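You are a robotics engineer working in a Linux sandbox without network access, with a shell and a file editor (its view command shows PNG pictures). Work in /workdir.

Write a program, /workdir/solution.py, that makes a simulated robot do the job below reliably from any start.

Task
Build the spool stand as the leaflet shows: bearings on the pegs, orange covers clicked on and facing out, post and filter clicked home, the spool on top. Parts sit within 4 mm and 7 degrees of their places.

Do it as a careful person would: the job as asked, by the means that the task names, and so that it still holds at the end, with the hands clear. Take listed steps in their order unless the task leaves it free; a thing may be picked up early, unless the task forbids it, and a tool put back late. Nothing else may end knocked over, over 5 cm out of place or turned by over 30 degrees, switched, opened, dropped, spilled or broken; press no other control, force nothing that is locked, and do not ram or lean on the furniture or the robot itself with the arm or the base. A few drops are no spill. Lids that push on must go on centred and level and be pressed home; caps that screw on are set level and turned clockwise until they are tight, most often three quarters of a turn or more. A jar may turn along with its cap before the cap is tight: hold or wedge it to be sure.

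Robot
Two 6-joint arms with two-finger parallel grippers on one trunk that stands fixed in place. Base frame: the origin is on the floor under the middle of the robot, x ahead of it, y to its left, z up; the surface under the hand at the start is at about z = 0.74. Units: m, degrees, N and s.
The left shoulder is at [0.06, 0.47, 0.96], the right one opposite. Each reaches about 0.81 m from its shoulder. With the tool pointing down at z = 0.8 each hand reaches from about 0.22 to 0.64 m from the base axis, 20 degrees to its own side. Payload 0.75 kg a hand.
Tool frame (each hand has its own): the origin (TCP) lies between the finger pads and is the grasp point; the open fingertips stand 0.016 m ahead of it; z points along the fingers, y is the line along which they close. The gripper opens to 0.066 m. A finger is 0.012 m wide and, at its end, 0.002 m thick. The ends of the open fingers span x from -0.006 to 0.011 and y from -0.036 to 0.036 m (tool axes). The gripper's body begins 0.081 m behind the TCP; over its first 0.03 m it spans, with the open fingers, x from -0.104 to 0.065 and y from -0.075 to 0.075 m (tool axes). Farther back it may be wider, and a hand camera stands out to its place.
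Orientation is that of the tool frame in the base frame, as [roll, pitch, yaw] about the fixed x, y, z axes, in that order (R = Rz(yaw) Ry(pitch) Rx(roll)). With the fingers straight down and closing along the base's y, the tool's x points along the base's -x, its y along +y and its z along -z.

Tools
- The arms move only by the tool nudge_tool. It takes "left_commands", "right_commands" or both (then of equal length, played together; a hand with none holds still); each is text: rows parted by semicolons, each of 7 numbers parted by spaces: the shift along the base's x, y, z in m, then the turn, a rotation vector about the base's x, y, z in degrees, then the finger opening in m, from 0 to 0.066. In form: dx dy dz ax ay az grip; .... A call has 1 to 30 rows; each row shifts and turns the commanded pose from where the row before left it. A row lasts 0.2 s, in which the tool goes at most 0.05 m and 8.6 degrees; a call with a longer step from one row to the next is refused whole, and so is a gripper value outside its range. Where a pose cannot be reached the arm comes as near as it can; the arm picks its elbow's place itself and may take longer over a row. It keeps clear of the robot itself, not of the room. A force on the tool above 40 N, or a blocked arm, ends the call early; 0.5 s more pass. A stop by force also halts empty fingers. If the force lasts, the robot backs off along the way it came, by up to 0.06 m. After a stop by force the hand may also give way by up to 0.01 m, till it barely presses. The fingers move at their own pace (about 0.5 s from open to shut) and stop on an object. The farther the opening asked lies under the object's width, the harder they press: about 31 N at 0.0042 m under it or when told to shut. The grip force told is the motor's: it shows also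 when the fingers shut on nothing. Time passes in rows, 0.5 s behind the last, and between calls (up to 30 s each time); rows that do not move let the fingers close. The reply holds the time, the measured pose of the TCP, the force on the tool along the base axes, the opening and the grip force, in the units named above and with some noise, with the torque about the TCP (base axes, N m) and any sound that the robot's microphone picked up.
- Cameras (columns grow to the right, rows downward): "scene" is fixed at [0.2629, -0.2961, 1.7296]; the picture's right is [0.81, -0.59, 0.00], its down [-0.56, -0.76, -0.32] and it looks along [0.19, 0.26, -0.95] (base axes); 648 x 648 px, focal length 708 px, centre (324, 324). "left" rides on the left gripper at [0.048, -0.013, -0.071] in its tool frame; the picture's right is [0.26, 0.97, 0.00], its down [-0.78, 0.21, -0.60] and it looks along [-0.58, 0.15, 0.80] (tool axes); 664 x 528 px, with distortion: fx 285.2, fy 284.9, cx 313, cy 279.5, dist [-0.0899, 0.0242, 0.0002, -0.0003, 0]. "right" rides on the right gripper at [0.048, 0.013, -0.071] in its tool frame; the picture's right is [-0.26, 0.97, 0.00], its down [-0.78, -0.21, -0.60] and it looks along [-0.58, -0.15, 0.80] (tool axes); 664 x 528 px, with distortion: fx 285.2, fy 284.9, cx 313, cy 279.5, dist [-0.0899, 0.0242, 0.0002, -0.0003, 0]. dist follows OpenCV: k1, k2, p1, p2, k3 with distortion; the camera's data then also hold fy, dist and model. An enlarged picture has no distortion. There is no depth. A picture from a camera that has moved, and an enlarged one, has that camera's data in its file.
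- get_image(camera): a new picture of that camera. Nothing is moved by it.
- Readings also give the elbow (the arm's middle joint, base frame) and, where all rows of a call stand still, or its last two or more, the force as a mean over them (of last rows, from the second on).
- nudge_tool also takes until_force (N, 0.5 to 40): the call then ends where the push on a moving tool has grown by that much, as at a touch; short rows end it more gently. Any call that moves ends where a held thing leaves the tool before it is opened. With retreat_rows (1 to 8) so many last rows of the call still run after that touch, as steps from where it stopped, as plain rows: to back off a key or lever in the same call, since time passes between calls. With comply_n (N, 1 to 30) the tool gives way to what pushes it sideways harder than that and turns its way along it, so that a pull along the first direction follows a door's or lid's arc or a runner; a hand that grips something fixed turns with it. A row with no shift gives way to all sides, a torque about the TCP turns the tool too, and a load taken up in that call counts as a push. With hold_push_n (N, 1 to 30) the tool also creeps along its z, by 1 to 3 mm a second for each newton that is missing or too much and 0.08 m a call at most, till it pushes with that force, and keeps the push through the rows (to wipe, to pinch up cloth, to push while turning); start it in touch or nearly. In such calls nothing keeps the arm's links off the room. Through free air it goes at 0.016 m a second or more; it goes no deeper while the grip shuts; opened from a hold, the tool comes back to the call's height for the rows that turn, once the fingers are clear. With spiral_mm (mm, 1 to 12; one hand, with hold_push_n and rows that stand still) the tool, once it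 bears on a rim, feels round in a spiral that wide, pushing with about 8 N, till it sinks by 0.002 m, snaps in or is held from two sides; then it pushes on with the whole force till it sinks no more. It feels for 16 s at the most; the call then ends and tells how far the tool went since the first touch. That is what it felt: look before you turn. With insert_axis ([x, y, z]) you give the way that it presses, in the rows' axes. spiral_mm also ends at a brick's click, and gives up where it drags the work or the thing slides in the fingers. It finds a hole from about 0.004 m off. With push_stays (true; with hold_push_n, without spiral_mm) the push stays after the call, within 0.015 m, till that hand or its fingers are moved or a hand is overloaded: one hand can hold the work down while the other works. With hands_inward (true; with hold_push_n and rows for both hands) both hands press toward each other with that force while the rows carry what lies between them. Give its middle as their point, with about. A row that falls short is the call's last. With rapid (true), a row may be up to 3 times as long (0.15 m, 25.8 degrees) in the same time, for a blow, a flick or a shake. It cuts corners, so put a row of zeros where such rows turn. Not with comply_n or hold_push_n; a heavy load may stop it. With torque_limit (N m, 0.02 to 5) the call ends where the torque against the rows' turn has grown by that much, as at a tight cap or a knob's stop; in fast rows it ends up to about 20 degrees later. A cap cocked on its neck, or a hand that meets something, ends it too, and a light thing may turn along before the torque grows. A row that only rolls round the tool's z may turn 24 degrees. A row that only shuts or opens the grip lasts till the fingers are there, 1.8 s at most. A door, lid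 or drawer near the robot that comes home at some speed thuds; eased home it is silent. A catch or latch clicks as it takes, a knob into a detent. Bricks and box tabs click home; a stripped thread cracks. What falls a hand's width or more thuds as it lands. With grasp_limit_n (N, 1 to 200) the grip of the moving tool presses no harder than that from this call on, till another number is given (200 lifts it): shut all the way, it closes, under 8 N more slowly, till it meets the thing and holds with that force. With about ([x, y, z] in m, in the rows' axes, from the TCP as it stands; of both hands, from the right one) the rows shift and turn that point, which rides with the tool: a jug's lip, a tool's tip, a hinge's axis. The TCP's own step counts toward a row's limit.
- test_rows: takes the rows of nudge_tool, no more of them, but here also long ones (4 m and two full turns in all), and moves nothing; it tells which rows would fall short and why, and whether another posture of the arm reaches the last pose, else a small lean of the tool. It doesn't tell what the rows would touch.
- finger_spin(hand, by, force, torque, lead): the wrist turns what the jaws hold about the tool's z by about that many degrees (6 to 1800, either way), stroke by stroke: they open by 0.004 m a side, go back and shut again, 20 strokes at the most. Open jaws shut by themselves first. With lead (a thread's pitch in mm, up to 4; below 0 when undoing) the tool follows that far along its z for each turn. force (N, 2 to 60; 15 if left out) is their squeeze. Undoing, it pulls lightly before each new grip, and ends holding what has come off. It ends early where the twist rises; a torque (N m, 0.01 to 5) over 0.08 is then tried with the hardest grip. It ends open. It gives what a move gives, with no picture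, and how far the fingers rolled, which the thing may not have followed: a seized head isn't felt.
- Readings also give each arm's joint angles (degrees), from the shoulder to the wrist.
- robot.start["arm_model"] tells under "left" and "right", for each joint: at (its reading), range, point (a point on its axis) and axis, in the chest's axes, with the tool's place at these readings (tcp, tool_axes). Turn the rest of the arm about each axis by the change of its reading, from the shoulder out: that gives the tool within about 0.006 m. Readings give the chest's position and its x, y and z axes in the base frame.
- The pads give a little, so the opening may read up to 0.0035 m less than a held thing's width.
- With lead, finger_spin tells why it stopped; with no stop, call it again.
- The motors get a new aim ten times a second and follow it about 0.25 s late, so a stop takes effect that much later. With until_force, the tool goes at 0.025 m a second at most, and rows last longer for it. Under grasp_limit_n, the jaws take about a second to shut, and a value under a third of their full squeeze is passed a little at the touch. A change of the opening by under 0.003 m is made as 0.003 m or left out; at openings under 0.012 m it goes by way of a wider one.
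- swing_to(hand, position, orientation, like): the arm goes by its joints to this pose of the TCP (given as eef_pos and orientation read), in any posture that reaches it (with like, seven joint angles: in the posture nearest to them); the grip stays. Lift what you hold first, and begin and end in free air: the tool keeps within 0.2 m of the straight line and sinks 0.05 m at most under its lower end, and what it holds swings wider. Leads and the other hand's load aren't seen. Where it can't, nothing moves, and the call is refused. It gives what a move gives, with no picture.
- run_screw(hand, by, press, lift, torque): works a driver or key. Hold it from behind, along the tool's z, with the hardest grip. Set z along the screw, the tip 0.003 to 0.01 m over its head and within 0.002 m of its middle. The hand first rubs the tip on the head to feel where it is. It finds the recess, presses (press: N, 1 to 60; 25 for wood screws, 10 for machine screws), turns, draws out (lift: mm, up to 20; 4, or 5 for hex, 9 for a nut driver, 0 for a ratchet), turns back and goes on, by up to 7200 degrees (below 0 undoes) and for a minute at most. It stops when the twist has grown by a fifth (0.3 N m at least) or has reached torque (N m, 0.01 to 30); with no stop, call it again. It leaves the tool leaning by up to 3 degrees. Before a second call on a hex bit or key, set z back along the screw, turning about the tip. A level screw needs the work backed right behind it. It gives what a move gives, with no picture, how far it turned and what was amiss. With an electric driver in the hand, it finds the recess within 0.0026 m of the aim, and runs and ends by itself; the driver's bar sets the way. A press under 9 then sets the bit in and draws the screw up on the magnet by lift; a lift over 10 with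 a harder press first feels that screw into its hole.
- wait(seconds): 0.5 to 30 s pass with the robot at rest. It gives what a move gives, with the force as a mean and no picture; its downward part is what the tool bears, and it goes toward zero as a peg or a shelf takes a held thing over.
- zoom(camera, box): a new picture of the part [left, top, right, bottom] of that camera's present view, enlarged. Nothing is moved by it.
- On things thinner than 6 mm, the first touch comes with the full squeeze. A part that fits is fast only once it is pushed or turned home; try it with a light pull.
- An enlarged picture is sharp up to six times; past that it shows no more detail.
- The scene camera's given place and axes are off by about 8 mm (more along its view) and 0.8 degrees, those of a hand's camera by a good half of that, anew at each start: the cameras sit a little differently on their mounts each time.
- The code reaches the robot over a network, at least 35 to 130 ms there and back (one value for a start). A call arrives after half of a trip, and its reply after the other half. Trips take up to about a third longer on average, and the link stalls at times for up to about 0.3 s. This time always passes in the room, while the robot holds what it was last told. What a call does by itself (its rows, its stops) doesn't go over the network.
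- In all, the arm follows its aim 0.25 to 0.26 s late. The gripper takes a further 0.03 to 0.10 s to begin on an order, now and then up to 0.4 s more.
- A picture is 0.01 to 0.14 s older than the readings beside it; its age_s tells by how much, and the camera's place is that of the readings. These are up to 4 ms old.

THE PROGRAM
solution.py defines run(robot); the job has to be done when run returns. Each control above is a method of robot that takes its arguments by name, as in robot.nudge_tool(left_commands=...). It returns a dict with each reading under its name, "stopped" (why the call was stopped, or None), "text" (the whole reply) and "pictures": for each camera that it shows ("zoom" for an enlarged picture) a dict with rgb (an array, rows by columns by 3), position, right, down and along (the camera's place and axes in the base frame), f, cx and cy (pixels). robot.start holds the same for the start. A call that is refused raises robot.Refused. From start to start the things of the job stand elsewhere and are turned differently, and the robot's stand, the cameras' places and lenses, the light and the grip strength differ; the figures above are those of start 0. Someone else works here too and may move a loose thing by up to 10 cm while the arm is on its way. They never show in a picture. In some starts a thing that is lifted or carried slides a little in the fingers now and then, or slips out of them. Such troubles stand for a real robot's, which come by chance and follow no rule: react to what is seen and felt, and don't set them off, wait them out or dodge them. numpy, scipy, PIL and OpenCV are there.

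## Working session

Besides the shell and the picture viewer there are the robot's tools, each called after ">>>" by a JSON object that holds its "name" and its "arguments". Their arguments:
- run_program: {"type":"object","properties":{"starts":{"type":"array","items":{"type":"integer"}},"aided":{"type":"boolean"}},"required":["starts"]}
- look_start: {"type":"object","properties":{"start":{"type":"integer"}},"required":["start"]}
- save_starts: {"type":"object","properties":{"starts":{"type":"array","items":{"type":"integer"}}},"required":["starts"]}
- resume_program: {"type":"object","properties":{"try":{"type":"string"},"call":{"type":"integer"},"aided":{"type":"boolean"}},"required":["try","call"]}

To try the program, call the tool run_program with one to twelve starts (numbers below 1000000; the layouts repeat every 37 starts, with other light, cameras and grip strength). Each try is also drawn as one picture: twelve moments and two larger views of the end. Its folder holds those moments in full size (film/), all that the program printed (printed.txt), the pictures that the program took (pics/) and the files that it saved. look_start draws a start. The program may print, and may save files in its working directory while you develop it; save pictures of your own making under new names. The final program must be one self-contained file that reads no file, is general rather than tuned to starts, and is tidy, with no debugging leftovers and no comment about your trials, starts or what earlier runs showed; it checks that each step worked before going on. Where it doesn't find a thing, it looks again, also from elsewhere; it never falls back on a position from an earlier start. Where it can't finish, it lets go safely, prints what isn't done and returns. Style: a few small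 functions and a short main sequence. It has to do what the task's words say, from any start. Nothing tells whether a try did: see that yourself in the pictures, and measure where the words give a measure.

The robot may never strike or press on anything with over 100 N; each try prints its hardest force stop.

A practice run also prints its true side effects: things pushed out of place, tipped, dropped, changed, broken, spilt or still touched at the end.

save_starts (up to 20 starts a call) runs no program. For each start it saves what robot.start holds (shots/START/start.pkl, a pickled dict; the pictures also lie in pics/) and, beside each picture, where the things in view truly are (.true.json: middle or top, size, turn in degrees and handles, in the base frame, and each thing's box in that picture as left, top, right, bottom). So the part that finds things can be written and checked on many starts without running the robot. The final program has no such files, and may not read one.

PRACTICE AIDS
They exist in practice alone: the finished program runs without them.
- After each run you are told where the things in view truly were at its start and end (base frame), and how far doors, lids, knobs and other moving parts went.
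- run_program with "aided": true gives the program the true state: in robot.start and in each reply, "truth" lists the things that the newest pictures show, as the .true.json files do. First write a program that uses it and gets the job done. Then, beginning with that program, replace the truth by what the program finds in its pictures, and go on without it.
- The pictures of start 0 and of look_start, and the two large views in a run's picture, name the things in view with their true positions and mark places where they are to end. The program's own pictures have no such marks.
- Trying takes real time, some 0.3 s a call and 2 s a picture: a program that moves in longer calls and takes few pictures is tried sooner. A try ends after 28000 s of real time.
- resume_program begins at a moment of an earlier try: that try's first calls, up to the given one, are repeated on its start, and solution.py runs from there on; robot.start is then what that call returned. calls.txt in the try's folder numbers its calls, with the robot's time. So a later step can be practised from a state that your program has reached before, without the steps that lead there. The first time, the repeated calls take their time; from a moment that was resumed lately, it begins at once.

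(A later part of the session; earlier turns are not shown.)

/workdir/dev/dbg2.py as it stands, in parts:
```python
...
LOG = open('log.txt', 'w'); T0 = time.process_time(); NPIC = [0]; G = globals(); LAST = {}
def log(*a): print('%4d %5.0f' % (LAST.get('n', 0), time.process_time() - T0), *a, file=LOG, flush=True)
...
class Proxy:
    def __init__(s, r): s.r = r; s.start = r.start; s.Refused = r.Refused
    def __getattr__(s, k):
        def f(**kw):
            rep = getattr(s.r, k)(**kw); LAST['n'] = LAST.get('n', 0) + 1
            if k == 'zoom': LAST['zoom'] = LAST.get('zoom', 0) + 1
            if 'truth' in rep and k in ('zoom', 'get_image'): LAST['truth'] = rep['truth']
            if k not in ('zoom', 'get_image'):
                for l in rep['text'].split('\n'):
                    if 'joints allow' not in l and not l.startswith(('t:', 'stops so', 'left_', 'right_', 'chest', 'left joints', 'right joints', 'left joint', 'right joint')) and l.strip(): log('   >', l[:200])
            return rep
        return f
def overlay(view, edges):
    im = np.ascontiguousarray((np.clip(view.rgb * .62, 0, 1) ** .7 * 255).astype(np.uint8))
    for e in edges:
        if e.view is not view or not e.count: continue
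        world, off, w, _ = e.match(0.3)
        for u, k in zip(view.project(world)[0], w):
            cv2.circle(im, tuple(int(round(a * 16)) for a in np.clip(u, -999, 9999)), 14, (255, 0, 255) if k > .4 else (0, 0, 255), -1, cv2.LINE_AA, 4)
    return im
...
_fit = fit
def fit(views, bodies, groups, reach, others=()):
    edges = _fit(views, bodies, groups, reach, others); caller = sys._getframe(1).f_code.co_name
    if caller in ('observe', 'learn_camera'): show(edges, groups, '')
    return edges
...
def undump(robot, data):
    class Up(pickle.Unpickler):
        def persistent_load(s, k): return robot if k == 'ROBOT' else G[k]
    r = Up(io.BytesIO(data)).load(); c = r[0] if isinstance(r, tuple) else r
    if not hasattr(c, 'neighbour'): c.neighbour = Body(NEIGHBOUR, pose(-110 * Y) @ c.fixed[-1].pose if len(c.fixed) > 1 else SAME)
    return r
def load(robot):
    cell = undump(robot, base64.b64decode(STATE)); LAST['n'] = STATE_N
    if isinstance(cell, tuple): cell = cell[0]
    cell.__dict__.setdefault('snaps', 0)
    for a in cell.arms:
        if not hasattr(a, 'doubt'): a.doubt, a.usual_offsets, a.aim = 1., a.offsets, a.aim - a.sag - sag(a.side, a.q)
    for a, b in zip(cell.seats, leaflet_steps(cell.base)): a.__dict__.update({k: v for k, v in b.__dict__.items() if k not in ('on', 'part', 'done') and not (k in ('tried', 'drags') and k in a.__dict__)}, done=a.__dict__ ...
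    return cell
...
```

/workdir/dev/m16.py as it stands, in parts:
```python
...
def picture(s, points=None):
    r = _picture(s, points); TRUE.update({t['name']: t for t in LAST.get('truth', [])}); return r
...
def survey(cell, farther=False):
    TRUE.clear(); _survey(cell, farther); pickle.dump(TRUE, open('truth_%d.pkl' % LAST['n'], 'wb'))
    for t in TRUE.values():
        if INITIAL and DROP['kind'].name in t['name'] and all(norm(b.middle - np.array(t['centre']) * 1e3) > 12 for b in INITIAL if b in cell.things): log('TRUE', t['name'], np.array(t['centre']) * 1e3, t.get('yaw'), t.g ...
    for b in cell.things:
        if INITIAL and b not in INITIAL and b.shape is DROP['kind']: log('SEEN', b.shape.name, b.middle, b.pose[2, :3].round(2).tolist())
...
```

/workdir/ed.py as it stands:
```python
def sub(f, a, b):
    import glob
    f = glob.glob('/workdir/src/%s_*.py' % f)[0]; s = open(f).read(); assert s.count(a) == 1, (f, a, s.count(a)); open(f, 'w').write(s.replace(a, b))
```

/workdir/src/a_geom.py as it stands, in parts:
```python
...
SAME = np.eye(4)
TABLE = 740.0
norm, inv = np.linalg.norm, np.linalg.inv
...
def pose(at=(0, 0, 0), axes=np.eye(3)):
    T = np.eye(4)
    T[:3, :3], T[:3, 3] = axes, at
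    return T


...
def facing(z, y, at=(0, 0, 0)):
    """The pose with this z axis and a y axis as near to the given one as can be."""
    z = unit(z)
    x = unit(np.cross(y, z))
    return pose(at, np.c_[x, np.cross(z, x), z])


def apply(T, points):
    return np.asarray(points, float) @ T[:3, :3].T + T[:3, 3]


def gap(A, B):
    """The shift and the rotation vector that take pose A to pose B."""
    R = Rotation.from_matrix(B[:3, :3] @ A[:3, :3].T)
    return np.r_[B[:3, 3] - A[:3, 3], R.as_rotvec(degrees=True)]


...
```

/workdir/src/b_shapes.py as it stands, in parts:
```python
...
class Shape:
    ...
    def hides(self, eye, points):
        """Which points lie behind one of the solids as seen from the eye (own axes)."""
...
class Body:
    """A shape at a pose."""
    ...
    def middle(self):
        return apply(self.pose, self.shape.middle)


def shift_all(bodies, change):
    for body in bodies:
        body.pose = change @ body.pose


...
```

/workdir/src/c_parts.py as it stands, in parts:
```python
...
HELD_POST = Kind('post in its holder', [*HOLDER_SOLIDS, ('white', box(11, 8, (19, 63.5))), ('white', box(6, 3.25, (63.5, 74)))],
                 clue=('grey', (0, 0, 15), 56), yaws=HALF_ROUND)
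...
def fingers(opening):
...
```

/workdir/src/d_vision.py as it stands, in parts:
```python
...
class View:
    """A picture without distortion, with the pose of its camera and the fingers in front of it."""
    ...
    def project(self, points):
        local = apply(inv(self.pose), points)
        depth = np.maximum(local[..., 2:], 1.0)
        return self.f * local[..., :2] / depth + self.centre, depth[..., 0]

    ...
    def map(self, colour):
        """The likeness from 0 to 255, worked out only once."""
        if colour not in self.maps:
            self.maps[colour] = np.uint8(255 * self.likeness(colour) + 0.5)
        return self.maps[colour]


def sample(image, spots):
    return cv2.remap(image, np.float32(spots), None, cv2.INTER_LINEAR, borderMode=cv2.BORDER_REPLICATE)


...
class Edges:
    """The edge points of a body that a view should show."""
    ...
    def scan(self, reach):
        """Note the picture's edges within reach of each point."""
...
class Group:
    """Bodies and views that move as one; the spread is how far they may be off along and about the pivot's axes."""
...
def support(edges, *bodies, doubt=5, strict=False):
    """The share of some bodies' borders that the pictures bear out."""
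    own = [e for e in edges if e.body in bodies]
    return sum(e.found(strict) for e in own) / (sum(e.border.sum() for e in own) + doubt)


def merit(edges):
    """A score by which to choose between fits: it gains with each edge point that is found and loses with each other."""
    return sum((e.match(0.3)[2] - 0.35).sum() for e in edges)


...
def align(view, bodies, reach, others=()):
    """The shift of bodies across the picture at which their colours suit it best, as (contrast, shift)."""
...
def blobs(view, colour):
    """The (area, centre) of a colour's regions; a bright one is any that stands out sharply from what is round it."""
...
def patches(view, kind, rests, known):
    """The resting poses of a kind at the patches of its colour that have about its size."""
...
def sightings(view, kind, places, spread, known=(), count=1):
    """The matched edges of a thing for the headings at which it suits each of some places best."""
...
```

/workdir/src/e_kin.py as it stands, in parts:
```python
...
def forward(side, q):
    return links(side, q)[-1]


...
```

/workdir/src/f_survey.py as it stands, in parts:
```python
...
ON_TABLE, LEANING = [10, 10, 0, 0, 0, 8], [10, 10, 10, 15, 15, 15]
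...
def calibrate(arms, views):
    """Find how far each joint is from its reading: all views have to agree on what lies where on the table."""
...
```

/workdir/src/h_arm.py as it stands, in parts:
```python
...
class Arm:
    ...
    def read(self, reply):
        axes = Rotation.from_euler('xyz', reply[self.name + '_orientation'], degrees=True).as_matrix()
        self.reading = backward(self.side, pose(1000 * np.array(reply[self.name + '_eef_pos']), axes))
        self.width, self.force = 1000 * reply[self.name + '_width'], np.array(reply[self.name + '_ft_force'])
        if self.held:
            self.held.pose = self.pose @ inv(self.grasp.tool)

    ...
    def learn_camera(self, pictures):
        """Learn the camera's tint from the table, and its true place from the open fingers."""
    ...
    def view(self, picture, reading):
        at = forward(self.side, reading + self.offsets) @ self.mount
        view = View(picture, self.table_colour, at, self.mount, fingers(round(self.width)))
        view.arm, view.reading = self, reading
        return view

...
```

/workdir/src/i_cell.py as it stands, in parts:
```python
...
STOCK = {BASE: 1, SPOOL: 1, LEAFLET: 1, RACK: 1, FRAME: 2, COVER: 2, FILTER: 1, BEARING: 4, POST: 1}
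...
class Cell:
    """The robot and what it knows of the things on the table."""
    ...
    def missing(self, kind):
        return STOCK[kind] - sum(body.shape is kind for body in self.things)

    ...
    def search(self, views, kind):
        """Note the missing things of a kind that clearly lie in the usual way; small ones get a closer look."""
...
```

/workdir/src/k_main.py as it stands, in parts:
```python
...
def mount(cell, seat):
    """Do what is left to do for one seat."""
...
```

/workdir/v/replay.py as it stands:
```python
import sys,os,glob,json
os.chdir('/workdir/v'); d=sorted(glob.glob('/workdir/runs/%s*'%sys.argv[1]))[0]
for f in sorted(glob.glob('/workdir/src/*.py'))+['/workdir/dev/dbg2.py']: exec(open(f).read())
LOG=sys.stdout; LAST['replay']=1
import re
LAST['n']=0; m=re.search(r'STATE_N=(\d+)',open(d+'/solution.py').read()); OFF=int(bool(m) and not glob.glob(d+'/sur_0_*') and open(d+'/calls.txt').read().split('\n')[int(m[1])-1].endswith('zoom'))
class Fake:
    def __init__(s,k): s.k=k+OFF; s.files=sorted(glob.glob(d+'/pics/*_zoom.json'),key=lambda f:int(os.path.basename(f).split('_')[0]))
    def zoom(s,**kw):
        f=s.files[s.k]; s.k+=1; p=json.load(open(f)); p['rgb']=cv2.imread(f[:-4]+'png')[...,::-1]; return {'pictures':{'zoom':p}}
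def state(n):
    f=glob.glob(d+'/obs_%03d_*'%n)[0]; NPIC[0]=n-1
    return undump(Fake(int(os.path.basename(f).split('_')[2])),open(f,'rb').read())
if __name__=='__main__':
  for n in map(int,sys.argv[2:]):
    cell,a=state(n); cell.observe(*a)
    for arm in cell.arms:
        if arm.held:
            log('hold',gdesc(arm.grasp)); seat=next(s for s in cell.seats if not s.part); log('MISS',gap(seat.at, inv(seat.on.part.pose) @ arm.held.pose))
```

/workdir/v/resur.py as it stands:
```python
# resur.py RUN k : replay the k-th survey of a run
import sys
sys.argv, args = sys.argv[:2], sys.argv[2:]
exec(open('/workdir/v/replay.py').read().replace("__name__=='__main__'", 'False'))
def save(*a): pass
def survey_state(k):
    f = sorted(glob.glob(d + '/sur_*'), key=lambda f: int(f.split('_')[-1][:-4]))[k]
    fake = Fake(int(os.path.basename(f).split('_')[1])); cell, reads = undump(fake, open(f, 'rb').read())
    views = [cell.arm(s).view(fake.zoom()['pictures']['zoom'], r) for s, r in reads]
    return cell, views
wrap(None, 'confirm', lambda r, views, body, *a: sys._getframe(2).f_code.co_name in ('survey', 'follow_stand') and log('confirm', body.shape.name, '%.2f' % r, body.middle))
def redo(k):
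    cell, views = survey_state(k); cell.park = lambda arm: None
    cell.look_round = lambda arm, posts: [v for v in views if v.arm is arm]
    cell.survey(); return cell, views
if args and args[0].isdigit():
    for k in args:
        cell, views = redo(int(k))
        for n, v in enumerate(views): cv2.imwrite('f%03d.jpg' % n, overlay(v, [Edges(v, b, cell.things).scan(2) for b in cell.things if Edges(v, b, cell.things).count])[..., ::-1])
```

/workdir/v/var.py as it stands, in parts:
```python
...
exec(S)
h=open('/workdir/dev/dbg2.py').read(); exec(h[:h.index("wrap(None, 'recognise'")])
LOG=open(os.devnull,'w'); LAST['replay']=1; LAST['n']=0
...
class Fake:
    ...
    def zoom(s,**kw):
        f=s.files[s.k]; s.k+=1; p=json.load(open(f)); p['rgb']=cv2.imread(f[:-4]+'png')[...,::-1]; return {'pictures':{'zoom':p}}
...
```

```bash
cd /workdir && cat > v/t63.py <<'EOF'
import sys,glob
runs=sorted(glob.glob('/workdir/runs/05[3-9]_*'))
sys.argv=['x','056_start171']
exec(open('/workdir/v/resur.py').read())
np.set_printoptions(precision=2)
spots=np.array(list(itertools.product(range(340,620,20),range(-450,250,20),[TABLE])))
for d in runs:
    cell,views=survey_state(0); out=[]
    for arm in cell.arms:
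        cs=[]
        for v in views:
            if v.arm is not arm: continue
            u,_=v.project(spots); ok=((u>0)&(u<v.size-1)).all(1)&~v.fingers.hides(v.mount[:3,3],apply(v.mount@inv(v.pose),spots))
            cs.append(sample(v.soft,u[ok][None])[0])
        out+= [arm.table_colour, np.median(np.vstack(cs),0), np.percentile(np.vstack(cs)[:,1],[65,80])]
    print(d[-12:],*out)
EOF
export OMP_NUM_THREADS=1 OPENBLAS_NUM_THREADS=1; python3 v/t63.py
```

```text
053_start149 [196. 168. 127.] [1.13 1.12 1.09] [1.23 1.29] [209. 166. 123.] [1.07 1.08 1.03] [1.15 1.21]
053_start151 [129. 137. 126.] [1.68 1.43 1.35] [1.47 1.5 ] [176. 158. 135.] [1.03 1.03 0.99] [1.09 1.14]
054_start153 [184. 161. 139.] [1.1  1.13 1.09] [1.18 1.22] [170. 147. 119.] [0.98 1.   0.99] [1.08 1.17]
054_start155 [150. 127. 129.] [1.31 1.42 1.24] [1.47 1.5 ] [160. 146. 122.] [1.17 1.18 1.22] [1.22 1.26]
054_start157 [165. 136. 104.] [1.17 1.24 1.18] [1.28 1.32] [190. 164. 119.] [1.09 1.1  1.05] [1.16 1.21]
054_start159 [204. 184. 154.] [1.03 1.06 1.07] [1.08 1.13] [195. 177. 149.] [1.06 1.1  1.12] [1.16 1.22]
054_start161 [183. 155. 115.] [1.12 1.17 1.17] [1.19 1.21] [154. 132.  95.] [1.15 1.18 1.18] [1.24 1.32]
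054_start163 [139. 139. 122.] [1.39 1.32 1.23] [1.36 1.41] [155. 138. 113.] [1.22 1.24 1.18] [1.31 1.37]
054_start165 [171. 140. 123.] [1.15 1.19 1.1 ] [1.25 1.3 ] [156. 137. 106.] [1.2  1.22 1.18] [1.27 1.32]
055_start150 [147. 133. 113.] [1.24 1.24 1.14] [1.26 1.27] [142. 121.  89.] [1.25 1.3  1.28] [1.35 1.42]
055_start152 [151. 133. 123.] [1.22 1.25 1.08] [1.28 1.31] [176. 153. 125.] [1.06 1.08 1.02] [1.13 1.18]
055_start154 [194. 170. 164.] [1.26 1.28 1.07] [1.32 1.35] [166. 147. 121.] [1.1  1.1  1.05] [1.16 1.2 ]
055_start156 [228. 198. 159.] [1.07 1.1  1.08] [1.12 1.14] [210. 189. 151.] [1.06 1.08 1.05] [1.12 1.15]
055_start158 [171. 158. 141.] [1.26 1.23 1.07] [1.25 1.28] [169. 159. 133.] [1.18 1.16 1.07] [1.22 1.25]
055_start160 [226. 195. 174.] [1.05 1.07 1.01] [1.1  1.19] [202. 190. 163.] [1.01 1.   0.96] [1.04 1.09]
055_start162 [170. 149. 121.] [1.2  1.2  1.16] [1.23 1.26] [163. 128. 104.] [1.18 1.32 1.26] [1.36 1.44]
056_start168 [134. 120. 104.] [1.16 1.19 1.13] [1.21 1.24] [158. 135. 111.] [1.08 1.12 1.05] [1.17 1.22]
056_start169 [182. 149. 129.] [1.17 1.25 1.13] [1.27 1.3 ] [176. 151. 118.] [1.12 1.16 1.14] [1.19 1.24]
056_start170 [152. 134. 119.] [1.2  1.24 1.13] [1.28 1.42] [177. 156. 127.] [1.06 1.07 1.04] [1.11 1.14]
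056_start171 [126. 128. 127.] [1.62 1.49 1.31] [1.51 1.55] [109. 113. 112.] [1.74 1.52 1.29] [1.64 1.7 ]
056_start172 [170. 154. 125.] [1.14 1.16 1.12] [1.19 1.22] [153. 136. 107.] [1.21 1.23 1.19] [1.31 1.35]
056_start173 [112. 107. 103.] [1.54 1.4  1.26] [1.48 1.54] [130. 124. 110.] [1.41 1.34 1.22] [1.39 1.45]
056_start174 [204. 160. 138.] [1.13 1.21 1.08] [1.25 1.28] [190. 164. 125.] [0.96 0.96 0.94] [1.01 1.09]
```

```bash
cd /workdir && cat > _e.py <<'EOF'
from ed import sub
sub('d', """    def likeness(self, colour):
        \"\"\"How much each pixel""", """    def colours(self, points):
        \"\"\"The colours at those of some points that are in the picture and not behind the fingers.\"\"\"
        pixel, _ = self.project(points)
        hidden = self.fingers.hides(self.mount[:3, 3], apply(self.mount @ inv(self.pose), points))
        return sample(self.soft, pixel[None])[0, ((pixel > 0) & (pixel < self.size)).all(1) & ~hidden]

    def likeness(self, colour):
        \"\"\"How much each pixel""")
sub('h', """    def learn_camera(self, pictures):
        \"\"\"Learn the camera's tint from the table, and its true place from the open fingers.\"\"\"
        self.table_colour = np.median(np.vstack([picture['rgb'][20:200].reshape(-1, 3) for picture in pictures[:2]]), 0)
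        views = [View(picture, self.table_colour, self.mount, inv(self.mount), fingers(66)) for picture in pictures]
""", """    def learn_camera(self, shots):
        \"\"\"Learn the camera's tint from the table, and its true place from the open fingers.\"\"\"
        self.tint *= 0.9 * np.median(np.vstack([self.view(*shot).colours(WORKPLACE) for shot in shots]), 0)
        views = [View(picture, self.tint, self.mount, inv(self.mount), fingers(66)) for picture, _ in shots]
""")
sub('h', """        self.mount = inv(own.pose) @ self.mount
""", """        self.mount, self.camera_known = inv(own.pose) @ self.mount, True
""")
sub('h', "self.held = self.grasp = self.picked_at = self.table_colour = None\n        self.opening, self.doubt = 66, 1.0\n",
 "self.held = self.grasp = self.picked_at = None\n        self.opening, self.doubt = 66, 1.0\n        self.tint, self.camera_known = np.ones(3), False\n")
sub('h', "View(picture, self.table_colour, at,", "View(picture, self.tint, at,")
sub('h', "DETOURS = [", "WORKPLACE = np.array(list(itertools.product(range(350, 600, 20), range(-400, 200, 20), [TABLE])))\nDETOURS = [")
sub('i', """        if arm.table_colour is None:
            arm.learn_camera([picture for picture, _ in shots])
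""", """        if not arm.camera_known:
            arm.learn_camera(shots)
""")
sub('d', "def __init__(self, picture, table_colour, at, mount, fingers):\n        self.rgb = np.float32(picture['rgb'] / table_colour)", "def __init__(self, picture, tint, at, mount, fingers):\n        self.rgb = np.float32(picture['rgb'] / tint)")
EOF
python3 _e.py
python3 - <<'EOF'
s=open('/workdir/dev/dbg2.py').read()
s=s.replace("    return r\ndef load(robot):","    for a in c.arms:\n        if not hasattr(a, 'tint'): a.tint, a.camera_known = a.table_colour, True\n    return r\ndef load(robot):")
open('/workdir/dev/dbg2.py','w').write(s)
EOF
cat > v/t64.py <<'EOF'
# relearn the cameras from stored first surveys, with perturbed nominal mounts
import sys,glob
A=sys.argv[1:]
runs=sorted(glob.glob('/workdir/runs/%s*'%A[0])); N=int(A[1])
sys.argv=['x','056_start171']
exec(open('/workdir/v/resur.py').read())
def show(*a): pass
def fresh(k=0):
    f = sorted(glob.glob(d + '/sur_*'), key=lambda f: int(f.split('_')[-1][:-4]))[k]
    fake = Fake(int(os.path.basename(f).split('_')[1])); cell, reads = undump(fake, open(f, 'rb').read())
    shots={1:[],-1:[]}
    for s,r in reads: shots[s].append((fake.zoom()['pictures']['zoom'], r))
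    for arm in cell.arms:
        q,r=shots[arm.side][0]; arm.old=arm.mount
        arm.mount=arm.nominal=inv(forward(arm.side,r))@facing(q['along'],q['down'],1000*np.array(q['position'])); arm.tint=np.ones(3)
    return cell,shots
def share(arm,shots):
    own=Body(fingers(66),SAME); vs=[View(p,arm.tint,arm.mount,inv(arm.mount),fingers(66)) for p,_ in shots]
    return support([Edges(v,own).scan(1) for v in vs],own)
if N>=0:
  rng=np.random.default_rng(0)
  for d in runs:
    if not glob.glob(d+'/pics/*zoom.png'): continue
    cell,shots=fresh(); out=[]
    for arm in cell.arms:
        arm.learn_camera(shots[arm.side]); good=arm.mount; bad=[]
        out+=['| %.2f'%share(arm,shots[arm.side]), gap(arm.nominal,good)[:3], gap(arm.old,good)[:3]]
        for k in range(N):
            e=rng.normal(size=3)*[3.5,3,8]; arm.mount=pose(e)@good; arm.learn_camera(shots[arm.side])
            if norm(gap(good,arm.mount)[:3])>2.5: bad.append('%s->%s %.2f'%(e.round(),gap(good,arm.mount)[:3].round(),share(arm,shots[arm.side])))
        out+=bad
    print(d[-12:],*out,flush=True)
EOF
export OMP_NUM_THREADS=1 OPENBLAS_NUM_THREADS=1; time python3 v/t64.py 05 8
```

```text
053_start149 | 0.98 [2.7 3.8 2.8] [-0.  0. -0.] | 0.97 [-1.2 -3.6  1.8] [-0. -0. -0.]
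053_start151 | 0.98 [ 6.   0.2 -1.2] [ 0.  0. -0.] | 0.95 [ 1.2 -1.  -5.9] [ 0. -0. -0.]
054_start153 | 0.99 [-2.3  0.8 -3.9] [ 0.  0. -0.] | 0.90 [-2.8 -0.9  0.6] [0. 0. 0.]
054_start155 | 0.96 [-0.2 -3.5  1.2] [-0. -0.  0.] | 0.95 [-0.  -3.9 -2.1] [ 0. -0. -0.]
054_start157 | 0.98 [-4.8  3.1  0.3] [0. 0. 0.] | 0.95 [ 3.2  0.1 -5.1] [-0.  0. -0.] [ 11.  -0. -16.]->[ 3. -2. -8.] 0.66
054_start159 | 0.99 [-2.   8.   5.7] [-0. -0. -0.] | 0.97 [-1.8 -3.6 -3.8] [ 0. -0. -0.] [ -1.  -2. -23.]->[  4.  -3. -14.] 0.66
054_start161 | 0.99 [-0.6 -1.2 -1.6] [-0. -0.  0.] | 0.95 [-0.1 -1.4 -4.7] [0. 0. 0.]
054_start163 | 0.98 [1.1 3.6 5.2] [-0. -0.  0.] | 0.98 [ 0.2 -0.8  1.7] [0. 0. 0.]
054_start165 | 0.98 [ 1.2 -2.8 -4.7] [0. 0. 0.] | 0.95 [ 1.7  4.2 -3.7] [-0. -0. -0.] [  4.  -1. -24.]->[  3.  -2. -10.] 0.69
055_start150 | 0.98 [-0.6  1.4  1.8] [ 0.  0. -0.] | 0.98 [-9.4  1.1 -1.6] [ 0. -0. -0.]
055_start152 | 0.98 [-1.1 -1.   2.7] [ 0. -0.  0.] | 0.97 [ 0.4  3.5 -4.2] [-0. -0. -0.]
055_start154 | 0.99 [ 0.9  4.1 -4.8] [ 0. -0.  0.] | 0.97 [ 4.1 -1.  -5.3] [-0.  0.  0.]
055_start156 | 0.97 [ 4.7  3.7 -4.6] [ 0.  0. -0.] | 0.98 [-2.6 -3.   1.4] [ 0. -0.  0.]
055_start158 | 0.98 [-2.5  5.7  9.2] [-0. -0. -0.] | 0.96 [2.  1.  0.1] [0. 0. 0.] [-2.  2. 19.]->[-2. -4.  7.] 0.88
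055_start160 | 0.97 [-6.9 -2.7  2.1] [-0. -0. -0.] | 0.96 [-3.9  0.4 -3.6] [0. 0. 0.]
055_start162 | 0.98 [3.6 5.7 4.2] [-0. -0.  0.] [-5.  3. 15.]->[-3.  5.  8.] 0.86 | 0.99 [ 0.2  1.  -7.9] [0. 0. 0.]
056_start168 | 0.99 [-5.6  2.6  6.9] [-0. -0.  0.] [ 2. -3. 20.]->[-5. -4. 13.] 0.89 | 0.93 [-2.4 -2.5  3.7] [0. 0. 0.]
056_start169 | 0.97 [ 2.5 -0.8 -0.5] [ 0.  0. -0.] | 0.94 [-11.6   0.6   6.2] [0. 0. 0.]
056_start170 | 0.98 [2.3 6.  0.4] [0. 0. 0.] | 0.97 [-1.3 -0.1  1.5] [ 0. -0. -0.]
056_start171 | 0.98 [5.3 2.1 1.8] [0. 0. 0.] | 0.82 [ 1.8 -4.1 -1.1] [ 0.2 -2.7 -2.7]
056_start172 | 0.98 [ 6.8  2.9 -8. ] [-0.  0. -0.] | 0.95 [ 3.8  0.6 -4.6] [ 0. -0. -0.]
056_start173 | 0.99 [-0.6  0.9  6.7] [-0. -0.  0.] | 0.97 [-0.9 -6.   0.2] [-0.  0. -0.]
056_start174 | 0.97 [ 6.1 -1.3 -7.6] [ 0.  0. -0.] | 0.91 [-2.5  3.5 -0. ] [0.  0.1 0. ]
real	3m24.787s
user	3m11.213s
sys	0m5.553s
```

```bash
cd /workdir && cat > v/t65.py <<'EOF'
import sys
B=sys.argv[1:]; sys.argv=['x',B[0],'-1']
exec(open('/workdir/v/t64.py').read())
d=runs[0]; cell,shots=fresh(); arm=cell.arms[1]; ims=[]
for e in [(0,0,0),(0,0,8),(0,0,-8),(0,0,16),(0,0,-16),(6,0,0),(-6,0,0),(0,6,0),(0,-6,0)]:
    arm.mount=arm.nominal@pose(e); arm.learn_camera(shots[1]); print(e,'%.2f'%share(arm,shots[1]),gap(arm.nominal,arm.mount))
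    own=Body(fingers(66),SAME); v=View(shots[1][0][0],arm.tint,arm.mount,inv(arm.mount),fingers(66)); ims.append(cv2.resize(overlay(v,[Edges(v,own).scan(1)])[180:400,90:570],None,fx=1.5,fy=1.5))
cv2.imwrite('a.png',np.vstack([np.hstack(ims[:2]),np.hstack(ims[2:4])])[...,::-1])
EOF
export OMP_NUM_THREADS=1 OPENBLAS_NUM_THREADS=1; python3 v/t65.py 056_start171
```

```text
(0, 0, 0) 0.82 [ 1.8 -4.1 -1.1 -0.1  0.1 -1.5]
(0, 0, 8) 0.82 [ 1.8 -4.1 -1.1 -0.1  0.1 -1.5]
(0, 0, -8) 0.82 [ 1.8 -4.1 -1.1 -0.1  0.1 -1.5]
(0, 0, 16) 0.81 [ 1.8 -4.  -1.1 -0.1  0.1 -1.5]
(0, 0, -16) 0.71 [ 3.9  0.3 -8.4 -0.2  0.1 -0.1]
(6, 0, 0) 0.82 [ 1.8 -4.1 -1.1 -0.1  0.1 -1.5]
(-6, 0, 0) 0.82 [ 1.8 -4.1 -1.1 -0.1  0.1 -1.5]
(0, 6, 0) 0.81 [ 1.8 -4.1 -1.1 -0.1  0.1 -1.5]
(0, -6, 0) 0.81 [ 1.8 -4.1 -1.1 -0.1  0.1 -1.5]
```

View /workdir/v/a.png

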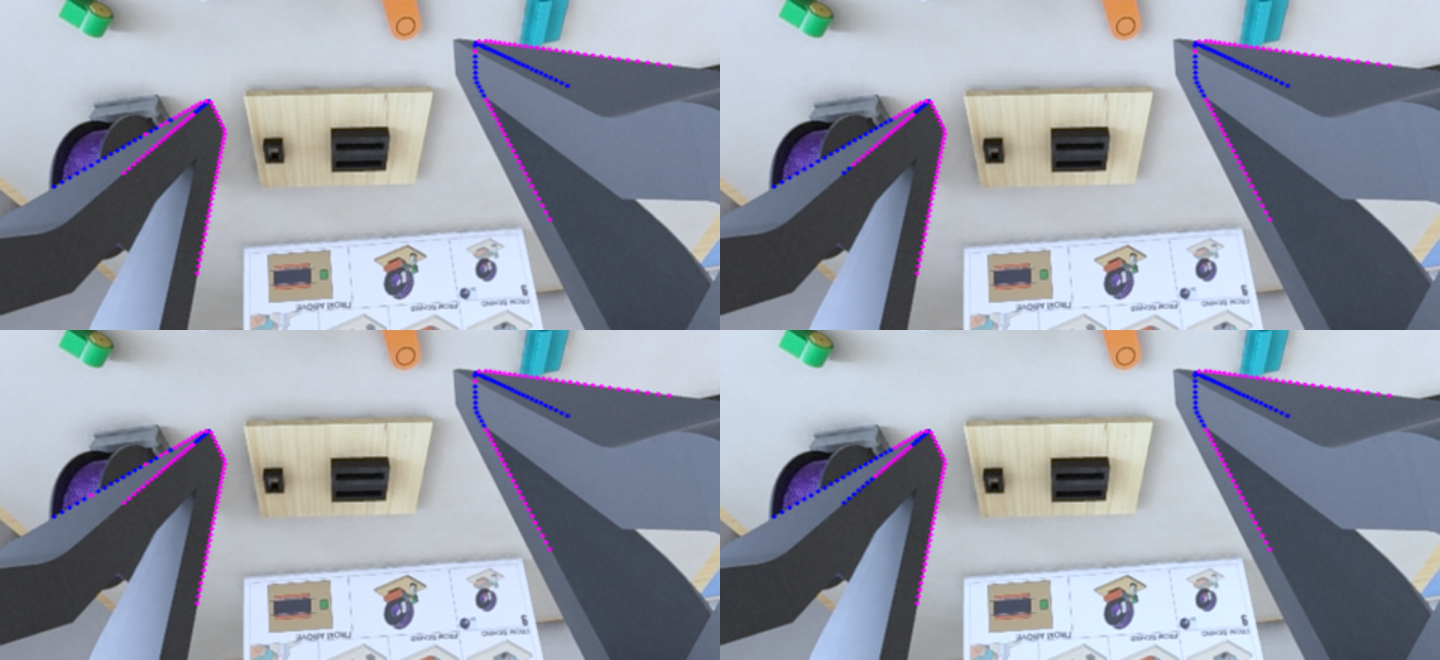

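```bash
cd /workdir && cat > v/t66.py <<'EOF'
import sys
B=sys.argv[1:]; sys.argv=['x',B[0],'-1']
exec(open('/workdir/v/t64.py').read())
def shape(colour):
    s=copy.copy(fingers(66)); s.colour=np.where(s.colour=='black',colour,s.colour); return s
def attempt(views,sh,z):
    own=Body(sh,SAME); own.pose=pose(z*Z); own.pose=pose(align(views[0],[own],14)[1])@own.pose
    e=_fit(views,[own],[Group([own],SAME,[6,6,6,.4,.4,.4])],6)
    return merit(e),support(e,own),own.pose
for d in runs:
    if not glob.glob(d+'/pics/*zoom.png'): continue
    cell,shots=fresh()
    for arm in cell.arms:
        arm.learn_camera(shots[arm.side]); arm.mount=arm.nominal
        views=[View(p,arm.tint,arm.mount,inv(arm.mount),fingers(66)) for p,_ in shots[arm.side]]; out=[]
        for c in ('black','dark'):
            r=[attempt(views,shape(c),z) for z in (0,-8,8,-16,16)]; b=max(r,key=lambda a:a[0])
            out+=['|',c,'%.2f'%b[1],gap(SAME,b[2]),''.join('+' if norm(gap(a[2],b[2])[:3])<1.5 else '-' for a in r)]
        print(d[-12:],arm.name[0],*out,flush=True)
EOF
export OMP_NUM_THREADS=1 OPENBLAS_NUM_THREADS=1; time python3 v/t66.py 05
```

```text
053_start149 l | black 0.98 [-2.9 -3.6 -3.   0.  -0.2 -0.3] +++++ | dark 0.98 [-2.9 -3.6 -3.   0.  -0.2 -0.3] +++++
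053_start149 r | black 0.97 [ 1.4  3.3 -1.7  0.2  0.1  0. ] +++++ | dark 0.96 [ 1.4  3.3 -1.8  0.2  0.1  0.1] ++++-
053_start151 l | black 0.98 [-6.3 -0.4  1.1 -0.1 -0.2  0.4] +++++ | dark 0.98 [-6.3 -0.4  1.1 -0.1 -0.2  0.4] +++++
053_start151 r | black 0.95 [-0.9  1.2  6.1 -0.   0.2 -0.2] +++-+ | dark 0.94 [-0.9  1.2  6.1 -0.   0.2 -0.2] +++-+
054_start153 l | black 0.99 [ 1.8 -0.9  3.6 -0.  -0.3  0.1] +++++ | dark 0.99 [ 1.8 -0.9  3.6 -0.  -0.3  0.1] +++++
054_start153 r | black 0.90 [ 2.8  1.  -0.6 -0.  -0.  -0.1] ++++- | dark 0.95 [ 2.8  1.  -0.6 -0.  -0.  -0. ] +++++
054_start155 l | black 0.96 [ 0.5  3.6 -1.  -0.1  0.2 -0. ] +++++ | dark 0.96 [ 0.5  3.6 -1.  -0.1  0.2 -0. ] +++++
054_start155 r | black 0.95 [-0.5  4.   1.7  0.2 -0.4 -0.4] +++-+ | dark 0.95 [-0.5  4.   1.7  0.2 -0.4 -0.4] +++-+
054_start157 l | black 0.98 [ 4.2 -3.5 -0.7  0.1 -0.4  0.4] ++++- | dark 0.97 [ 4.1 -3.5 -0.6  0.1 -0.4  0.4] ++++-
054_start157 r | black 0.95 [-3.3 -0.7  5.   0.5 -0.   0. ] +++-+ | dark 0.95 [-3.3 -0.7  5.   0.5 -0.   0. ] +++-+
054_start159 l | black 0.99 [ 2.  -8.3 -5.7  0.1 -0.   0.2] +++++ | dark 0.99 [ 2.  -8.3 -5.7  0.1 -0.   0.2] +++++
054_start159 r | black 0.97 [ 1.2  3.5  3.4 -0.  -0.5  0.1] +++++ | dark 0.97 [ 1.2  3.5  3.5 -0.  -0.4  0.1] +++++
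054_start161 l | black 0.99 [ 0.1  1.   1.3 -0.1 -0.3  0.5] +++++ | dark 0.99 [ 0.1  1.   1.3 -0.1 -0.3  0.5] +++-+
054_start161 r | black 0.95 [-0.5  1.4  4.3  0.3 -0.4 -0.4] +++-+ | dark 0.95 [-0.5  1.4  4.3  0.3 -0.4 -0.4] +++-+
054_start163 l | black 0.98 [-1.1 -3.6 -5.2  0.4 -0.1 -0.5] +++++ | dark 0.98 [-1.1 -3.6 -5.2  0.4 -0.1 -0.5] +++++
054_start163 r | black 0.98 [-0.6  1.2 -1.9 -0.1 -0.2 -0.4] +++++ | dark 0.98 [-0.6  1.2 -1.9 -0.1 -0.2 -0.4] +++++
054_start165 l | black 0.98 [-1.8  2.8  4.3 -0.4 -0.3  0.6] +++++ | dark 0.98 [-1.8  2.8  4.3 -0.4 -0.3  0.6] +++++
054_start165 r | black 0.95 [-2.2 -4.   3.4 -0.1 -0.4 -0.1] +++++ | dark 0.95 [-2.2 -4.   3.4 -0.1 -0.4 -0.1] +++++
055_start150 l | black 0.98 [ 0.5 -1.3 -1.9 -0.1 -0.1  0.2] +++++ | dark 0.98 [ 0.5 -1.3 -1.9 -0.1 -0.1  0.2] +++++
055_start150 r | black 0.98 [ 9.3 -2.   1.4  0.9 -0.  -0.3] ++++- | dark 0.98 [ 9.3 -2.   1.4  0.9 -0.  -0.3] +++--
055_start152 l | black 0.98 [ 1.   1.2 -2.9  0.  -0.2 -0.3] +++++ | dark 0.98 [ 1.   1.2 -2.9  0.  -0.2 -0.3] +++++
055_start152 r | black 0.97 [ 0.  -3.5  4.5 -0.   0.3  0.1] +++++ | dark 0.97 [ 0.  -3.5  4.5 -0.   0.4  0.1] +++++
055_start154 l | black 0.99 [-1.2 -4.1  4.7 -0.1 -0.2  0.1] +++-+ | dark 0.99 [-1.2 -4.1  4.7 -0.1 -0.2  0.1] +++-+
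055_start154 r | black 0.97 [-3.8  0.4  5.4  0.3  0.2  0.2] +++-+ | dark 0.97 [-3.8  0.4  5.4  0.3  0.2  0.2] +++-+
055_start156 l | black 0.97 [-4.9 -3.7  4.5 -0.2 -0.1  0.3] +++++ | dark 0.97 [-4.9 -3.7  4.5 -0.2 -0.1  0.3] +++++
055_start156 r | black 0.98 [ 2.4  3.2 -1.5 -0.  -0.2 -0.3] +++++ | dark 0.98 [ 2.4  3.2 -1.5 -0.  -0.1 -0.3] ++++-
055_start158 l | black 0.99 [ 2.7 -5.8 -9.   0.   0.2  0.1] +++++ | dark 0.99 [ 2.7 -5.8 -9.   0.   0.2  0.1] ++++-
055_start158 r | black 0.96 [-1.7 -1.1  0.   0.   0.2  0.1] +++-+ | dark 0.96 [-1.7 -1.1  0.   0.   0.2  0.1] +++++
055_start160 l | black 0.97 [ 7.2  2.5 -1.9 -0.1  0.3  0.4] +++++ | dark 0.98 [ 7.2  2.5 -1.9 -0.1  0.4  0.4] ++++-
055_start160 r | black 0.96 [ 3.7 -0.8  3.5  0.2 -0.2  0.2] +++-+ | dark 0.97 [ 3.7 -0.8  3.5  0.2 -0.2  0.2] +++++
055_start162 l | black 0.98 [-4.1 -5.6 -4.6 -0.2 -0.4  0. ] +++++ | dark 0.98 [-4.1 -5.6 -4.6 -0.2 -0.4  0. ] +++++
055_start162 r | black 0.99 [-0.5 -1.3  7.6  0.1 -0.3  0.1] +++-+ | dark 0.99 [-0.5 -1.3  7.6  0.1 -0.2  0.1] +++-+
056_start168 l | black 0.99 [ 5.7 -2.4 -7.   0.3 -0.1 -0.7] +++++ | dark 0.98 [ 5.7 -2.4 -6.9  0.3 -0.1 -0.7] ++-+-
056_start168 r | black 0.93 [ 2.   2.6 -4.   0.2 -0.3 -0.5] +++++ | dark 0.96 [ 2.   2.7 -4.   0.2 -0.3 -0.4] +++++
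056_start169 l | black 0.97 [-3.   1.6 -0.1 -0.7 -0.4  0.1] +++++ | dark 0.97 [-3.   1.6 -0.1 -0.7 -0.4  0.1] +++++
056_start169 r | black 0.94 [11.  -0.4 -6.5 -0.  -0.5 -0.2] ++++- | dark 0.97 [11.  -0.4 -6.5 -0.  -0.5 -0.2] ++-+-
056_start170 l | black 0.98 [-2.5 -6.7 -0.5  0.2 -0.1  0.4] +++++ | dark 0.98 [-2.5 -6.7 -0.5  0.2 -0.1  0.4] +++++
056_start170 r | black 0.97 [ 1.2 -0.5 -1.7  0.6 -0.1 -0.2] +++++ | dark 0.97 [ 1.2 -0.5 -1.7  0.6 -0.1 -0.2] +++++
056_start171 l | black 0.98 [-5.2 -1.9 -1.7  0.2  0.  -0.4] +++++ | dark 0.99 [-5.2 -2.  -1.7  0.1  0.  -0.4] +++++
056_start171 r | black 0.82 [-1.6  2.6  1.1  0.1 -0.1  1.5] +++++ | dark 0.96 [-4.  -0.5  8.3  0.3 -0.1  0.2] +-+-+
056_start172 l | black 0.98 [-7.4 -2.8  7.6 -0.1 -0.4  0. ] +++-+ | dark 0.98 [-7.4 -2.8  7.6 -0.1 -0.4  0. ] +++-+
056_start172 r | black 0.96 [-4.1 -1.1  4.3  0.3 -0.3  0. ] +++-+ | dark 0.95 [-4.1 -1.1  4.3  0.3 -0.2  0. ] +++-+
056_start173 l | black 0.99 [ 0.3 -1.3 -6.8  0.1 -0.3  0.2] +++++ | dark 0.99 [ 0.3 -1.3 -6.8  0.1 -0.3  0.2] ++++-
056_start173 r | black 0.97 [ 0.5  6.1 -0.4 -0.2 -0.3  0.2] +++++ | dark 0.97 [ 0.5  6.1 -0.4 -0.2 -0.3  0.2] +++++
056_start174 l | black 0.97 [-6.3  1.2  7.6  0.  -0.1  0.1] +++-+ | dark 0.97 [-6.3  1.2  7.6  0.  -0.1  0.1] +++-+
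056_start174 r | black 0.91 [ 2.3 -4.2 -0.2  0.5 -0.2  0.1] +++++ | dark 0.97 [ 2.3 -4.2 -0.2  0.6 -0.2  0.1] +++++
real	1m40.226s
user	1m37.693s
sys	0m0.349s
```

```bash
cd /workdir && cat > _e.py <<'EOF'
from ed import sub
sub('h', """        own = Body(fingers(round(self.width)), SAME)
        own.pose = pose(align(views[0], [own], 14)[1])
        fit(views, [own], [Group([own], SAME, [6, 6, 6, 0.4, 0.4, 0.4])], 6)
        self.mount, self.camera_known = inv(own.pose) @ self.mount, True
""", """        guesses = [Body(fingers(round(self.width), 'dark'), pose(depth * Z)) for depth in (0, -7, 7, -14, 14)]

        def fitted(tips):
            shift_all([tips], pose(align(views[0], [tips], 14)[1]))
            return merit(fit(views, [tips], [Group([tips], SAME, [6, 6, 6, 0.4, 0.4, 0.4])], 6))
        self.mount, self.camera_known = inv(max(guesses, key=fitted).pose) @ self.mount, True
""")
sub('c', "def fingers(opening):", "def fingers(opening, shade='black'):")
sub('c', "[('black', sections[:2])", "[(shade, sections[:2])")
EOF
python3 _e.py
sed -i "s/if caller in ('observe', 'learn_camera')/if caller in ('observe', 'fitted')/" dev/dbg2.py
cat > v/t67.py <<'EOF'
# replay first surveys with newly learnt cameras; compare find scores with the logged ones
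import sys
B=sys.argv[1:]; sys.argv=['x',B[0],'-1']
exec(open('/workdir/v/t64.py').read())
import io
def look_closer(self, views, body): return max((Edges(view, body, self.things) for view in views), key=lambda e: e.scale * (e.count / (e.whole + 1)) ** 2).view
Cell.look_closer=look_closer
def digest(text):
    out=[]
    for l in text.split('SURVEY')[0].split('\n'):
        m=re.search(r'find (\w+)',l)
        if m:
            n={'frame':2,'cover':2,'bearing':4}.get(m[1],1); s=re.findall(r'(\d\.\d\d)\[',l)+['0.00']*5
            out.append('%s %s/%s'%(m[1][:3],s[n-1][2:],s[n][2:]))
    return ' '.join(out)
for d in runs[int(B[1])::2]:
    if not glob.glob(d+'/pics/*zoom.png'): continue
    cell,shots=fresh(); LOG=io.StringIO()
    for arm in cell.arms: arm.learn_camera(shots[arm.side])
    cell.park=lambda arm: None
    cell.look_round=lambda arm,posts: [arm.view(*s) for s in shots[arm.side]]
    cell.survey()
    print(d[-12:],'old',digest(open(d+'/log.txt').read()),'\n             new',digest(LOG.getvalue()),[k.name for k in STOCK if cell.missing(k)],flush=True)
EOF
export OMP_NUM_THREADS=1 OPENBLAS_NUM_THREADS=1; python3 v/t67.py 05 0 > v/o0.txt 2>&1 & python3 v/t67.py 05 1 > v/o1.txt 2>&1; wait; cat v/o0.txt v/o1.txt
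```

```text
Still running in the background as job /tmp/bash_jobs.1000/68b432be844b (pid 376).
```

```bash
cd /workdir && cat v/o0.txt v/o1.txt
```

```text
053_start149 old bas 79/29 spo 65/25 lea 61/24 rac 73/00 fra 72/00 cov 80/18 fil 68/00 bea 34/00 pos 68/21 
             new bas 79/40 spo 65/24 lea 60/28 rac 73/17 fra 72/00 cov 80/18 fil 69/00 bea 34/00 pos 68/22 bea 25/21 ['bearing']
054_start153 old bas 73/28 spo 66/00 lea 49/19 rac 71/22 fra 68/00 cov 77/00 fil 59/00 bea 34/00 pos 66/17 
             new bas 73/22 spo 67/00 lea 48/27 rac 70/18 fra 67/00 cov 77/06 fil 59/00 bea 34/00 pos 67/16 bea 28/00 ['bearing']
054_start157 old bas 79/28 spo 67/22 lea 58/28 rac 72/14 fra 76/00 cov 75/11 fil 73/00 bea 34/00 pos 67/19 
             new bas 79/31 spo 67/22 lea 58/28 rac 72/24 fra 76/00 cov 75/19 fil 73/00 bea 34/00 pos 67/18 bea 34/21 ['bearing']
054_start161 old bas 76/26 spo 64/16 lea 58/35 rac 75/54 fra 77/35 cov 73/02 fil 69/00 bea 41/00 pos 67/16 
             new bas 76/26 spo 64/17 lea 59/35 rac 75/54 fra 77/35 cov 73/07 fil 68/00 bea 39/00 pos 67/18 []
054_start165 old bas 79/28 spo 61/00 lea 49/19 rac 73/51 fra 70/00 cov 73/24 fil 51/00 bea 35/21 pos 67/00 
             new bas 79/35 spo 61/00 lea 49/18 rac 74/53 fra 70/00 cov 73/15 fil 51/00 bea 35/21 pos 66/00 []
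055_start152 old bas 75/24 spo 57/12 lea 61/32 rac 76/09 fra 75/00 cov 69/00 fil 69/00 bea 35/00 pos 68/15 
             new bas 75/25 spo 57/12 lea 58/31 rac 76/20 fra 75/00 cov 69/25 fil 69/00 bea 36/00 pos 68/20 bea 29/00 []
055_start156 old bas 79/27 spo 65/13 lea 60/22 rac 73/52 fra 73/00 cov 72/02 fil 71/00 bea 37/00 pos 65/19 
             new bas 78/38 spo 65/00 lea 59/29 rac 72/52 fra 73/00 cov 72/15 fil 71/00 bea 37/00 pos 66/19 []
055_start160 old bas 78/33 spo 64/12 lea 59/29 rac 70/00 fra 70/00 cov 50/05 fil 62/00 bea 38/00 pos 68/00 
             new bas 78/22 spo 64/00 lea 57/29 rac 69/00 fra 70/00 cov 65/26 fil 63/00 bea 37/00 pos 68/13 []
056_start168 old bas 74/28 spo 64/00 lea 49/25 rac 70/00 fra 72/00 cov 73/00 fil 67/00 bea 39/00 pos 62/17 
             new bas 74/28 spo 64/00 lea 49/24 rac 71/25 fra 72/00 cov 73/14 fil 68/00 bea 38/00 pos 62/16 bea 28/24 ['bearing']
056_start170 old bas 75/24 spo 63/23 lea 55/22 rac 71/57 fra 65/00 cov 71/06 fil 61/00 bea 40/00 pos 64/14 
             new bas 75/24 spo 63/19 lea 53/22 rac 72/18 fra 65/00 cov 71/13 fil 61/00 bea 41/00 pos 65/16 []
056_start172 old bas 76/29 spo 61/19 lea 52/28 rac 75/54 fra 74/00 cov 78/13 fil 65/00 bea 38/00 pos 69/28 
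             new bas 76/29 spo 62/20 lea 51/29 rac 76/55 fra 74/00 cov 78/03 fil 65/00 bea 39/00 pos 67/27 []
056_start174 old bas 75/33 spo 64/00 lea 56/34 rac 71/51 fra 72/00 cov 78/00 fil 59/00 bea 38/00 pos 62/12 
             new bas 76/25 spo 64/00 lea 54/33 rac 71/51 fra 72/00 cov 78/22 fil 60/00 bea 38/00 pos 62/08 []
053_start151 old bas 71/28 spo 59/20 lea 58/28 rac 74/44 fra 80/00 cov 80/37 fil 68/00 bea 36/00 pos 62/19 
             new bas 72/27 spo 59/20 lea 56/25 rac 65/43 fra 80/00 cov 82/20 fil 68/00 bea 40/00 pos 62/18 bea 00/00 []
054_start155 old bas 78/36 spo 66/30 lea 48/19 rac 72/56 fra 71/00 cov 77/00 fil 53/00 bea 38/00 pos 70/20 
             new bas 78/37 spo 66/30 lea 50/18 rac 73/57 fra 71/00 cov 77/23 fil 53/00 bea 38/00 pos 70/23 bea 26/00 []
054_start159 old bas 73/30 spo 68/27 lea 52/00 rac 72/00 fra 79/00 cov 76/02 fil 68/00 bea 36/00 pos 65/18 
             new bas 74/30 spo 68/27 lea 52/00 rac 71/14 fra 79/00 cov 76/01 fil 68/00 bea 35/00 pos 67/14 bea 25/00 ['bearing']
054_start163 old bas 73/34 spo 65/00 lea 58/21 rac 72/33 fra 74/29 cov 77/02 fil 65/00 bea 40/19 pos 63/29 
             new bas 74/31 spo 65/00 lea 59/21 rac 73/32 fra 74/00 cov 77/02 fil 64/00 bea 40/00 pos 63/20 []
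055_start150 old bas 75/53 spo 67/12 lea 53/25 rac 70/36 fra 79/00 cov 74/13 fil 60/00 bea 37/19 pos 58/25 
             new bas 75/51 spo 67/13 lea 54/25 rac 71/36 fra 79/00 cov 74/14 fil 60/00 bea 35/21 pos 59/25 []
055_start154 old bas 72/24 spo 63/25 lea 58/25 rac 74/00 fra 74/00 cov 76/02 fil 65/00 bea 40/00 pos 70/18 
             new bas 73/24 spo 63/25 lea 56/25 rac 74/14 fra 74/00 cov 76/26 fil 64/00 bea 41/00 pos 70/20 []
055_start158 old bas 74/24 spo 56/19 lea 59/00 rac 71/39 fra 67/00 cov 69/09 fil 70/00 bea 40/19 pos 69/30 
             new bas 74/24 spo 56/19 lea 58/23 rac 72/34 fra 67/00 cov 69/19 fil 69/00 bea 41/19 pos 68/30 []
055_start162 old bas 81/25 spo 62/00 lea 55/00 rac 71/34 fra 76/00 cov 76/00 fil 60/00 bea 34/00 pos 62/20 
             new bas 81/24 spo 61/00 lea 56/25 rac 73/38 fra 76/00 cov 76/08 fil 59/00 bea 33/00 pos 62/22 bea 28/24 ['bearing']
056_start169 old bas 74/25 spo 63/26 lea 49/23 rac 70/53 fra 75/00 cov 70/00 fil 68/00 bea 38/00 pos 61/16 
             new bas 74/25 spo 63/25 lea 49/00 rac 70/54 fra 75/00 cov 67/00 fil 68/00 bea 37/00 pos 61/16 bea 25/19 ['bearing']
056_start171 old bas 74/24 spo 60/25 lea 56/00 rac 69/20 fra 78/00 cov 74/15 fil 54/00 bea 38/00 pos 51/15 pos 41/29 
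             new bas 77/34 spo 66/13 lea 60/00 rac 72/35 fra 78/00 cov 79/10 fil 61/00 bea 38/00 pos 16/15 pos 38/37 []
056_start173 old bas 66/27 spo 60/00 lea 50/00 rac 70/35 fra 71/17 cov 74/25 fil 69/00 bea 39/00 pos 44/25 
             new bas 69/26 spo 60/00 lea 53/17 rac 73/41 fra 70/17 cov 73/10 fil 68/00 bea 39/00 pos 44/21 []
```

```bash
cd /workdir && cat > v/t68.py <<'EOF'
import sys
B=sys.argv[1:]; sys.argv=['x',B[0],'-1']
exec(open('/workdir/v/t64.py').read())
d=runs[0]; cell,shots=fresh()
for arm in cell.arms: arm.learn_camera(shots[arm.side])
views=[arm.view(*s) for arm in cell.arms for s in shots[arm.side]]; calibrate(cell.arms,views)
P=np.array(B[1:4],float); ims=[]
for v in views:
    u,dp=v.project(P)
    if (u>0).all() and (u<v.size).all():
        es=list(sightings(v,HELD_POST,patches(v,HELD_POST,HELD_POST.rests,[]),ON_TABLE,[])); es=[e for e in es if norm(e.body.middle-P)<60]
        print(v.arm.name,u,dp,[(round(a**.5*dp/v.f),c.round()) for a,c in blobs(v,'grey') if norm(c-u)<40],[(round(support([e],e.body),2),e.body.middle.round()) for e in es])
        col=[]
        for im in [overlay(v,es)]+[np.dstack([v.map(c)]*3) for c in ('grey','dull','white')]:
            h=int(70*v.f/dp); im=np.pad(im,((h,h),(h,h),(0,0))); w=u.astype(int)+h
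            col.append(cv2.resize(im[w[1]-h:w[1]+h,w[0]-h:w[0]+h],(200,200)))
        ims.append(np.vstack(col))
cv2.imwrite(B[4],np.hstack(ims)[...,::-1])
EOF
export OMP_NUM_THREADS=1 OPENBLAS_NUM_THREADS=1; python3 v/t68.py 056_start171 363 -212 765 a.png & python3 v/t68.py 056_start173 400 -348 765 b.png > v/o1.txt; wait; cat v/o1.txt
```

```text
   0    21 offsets [-0.5  0.1 -0.8 -0.3  0.5 -4.8] [ 1.   0.2 -0.2 -2.4 -2.6 -0.6]
right [236.6 160. ] 310.14759157120307 [(109, array([251., 126.]))] []
right [290.2 242.6] 323.27171715769447 [(189, array([256., 246.]))] []
right [474.7 122.5] 273.1735120923792 [(114, array([483.,  89.]))] []
   0    18 offsets [ 0.2 -0.1  0.1 -3.1  1.   3.3] [ 0.2 -0.1 -0.5  0.1 -0.7 -0.5]
right [163.2 222.9] 355.4355407073403 [(44, array([162., 218.]))] [(np.float64(0.53), array([ 398., -347.,  777.]))]
right [207.9 301.4] 354.1492929085587 [(22, array([199., 266.]))] [(np.float64(0.14), array([ 421., -299.,  777.]))]
right [352.  194.3] 315.97916178263796 [(97, array([374., 217.]))] []
```

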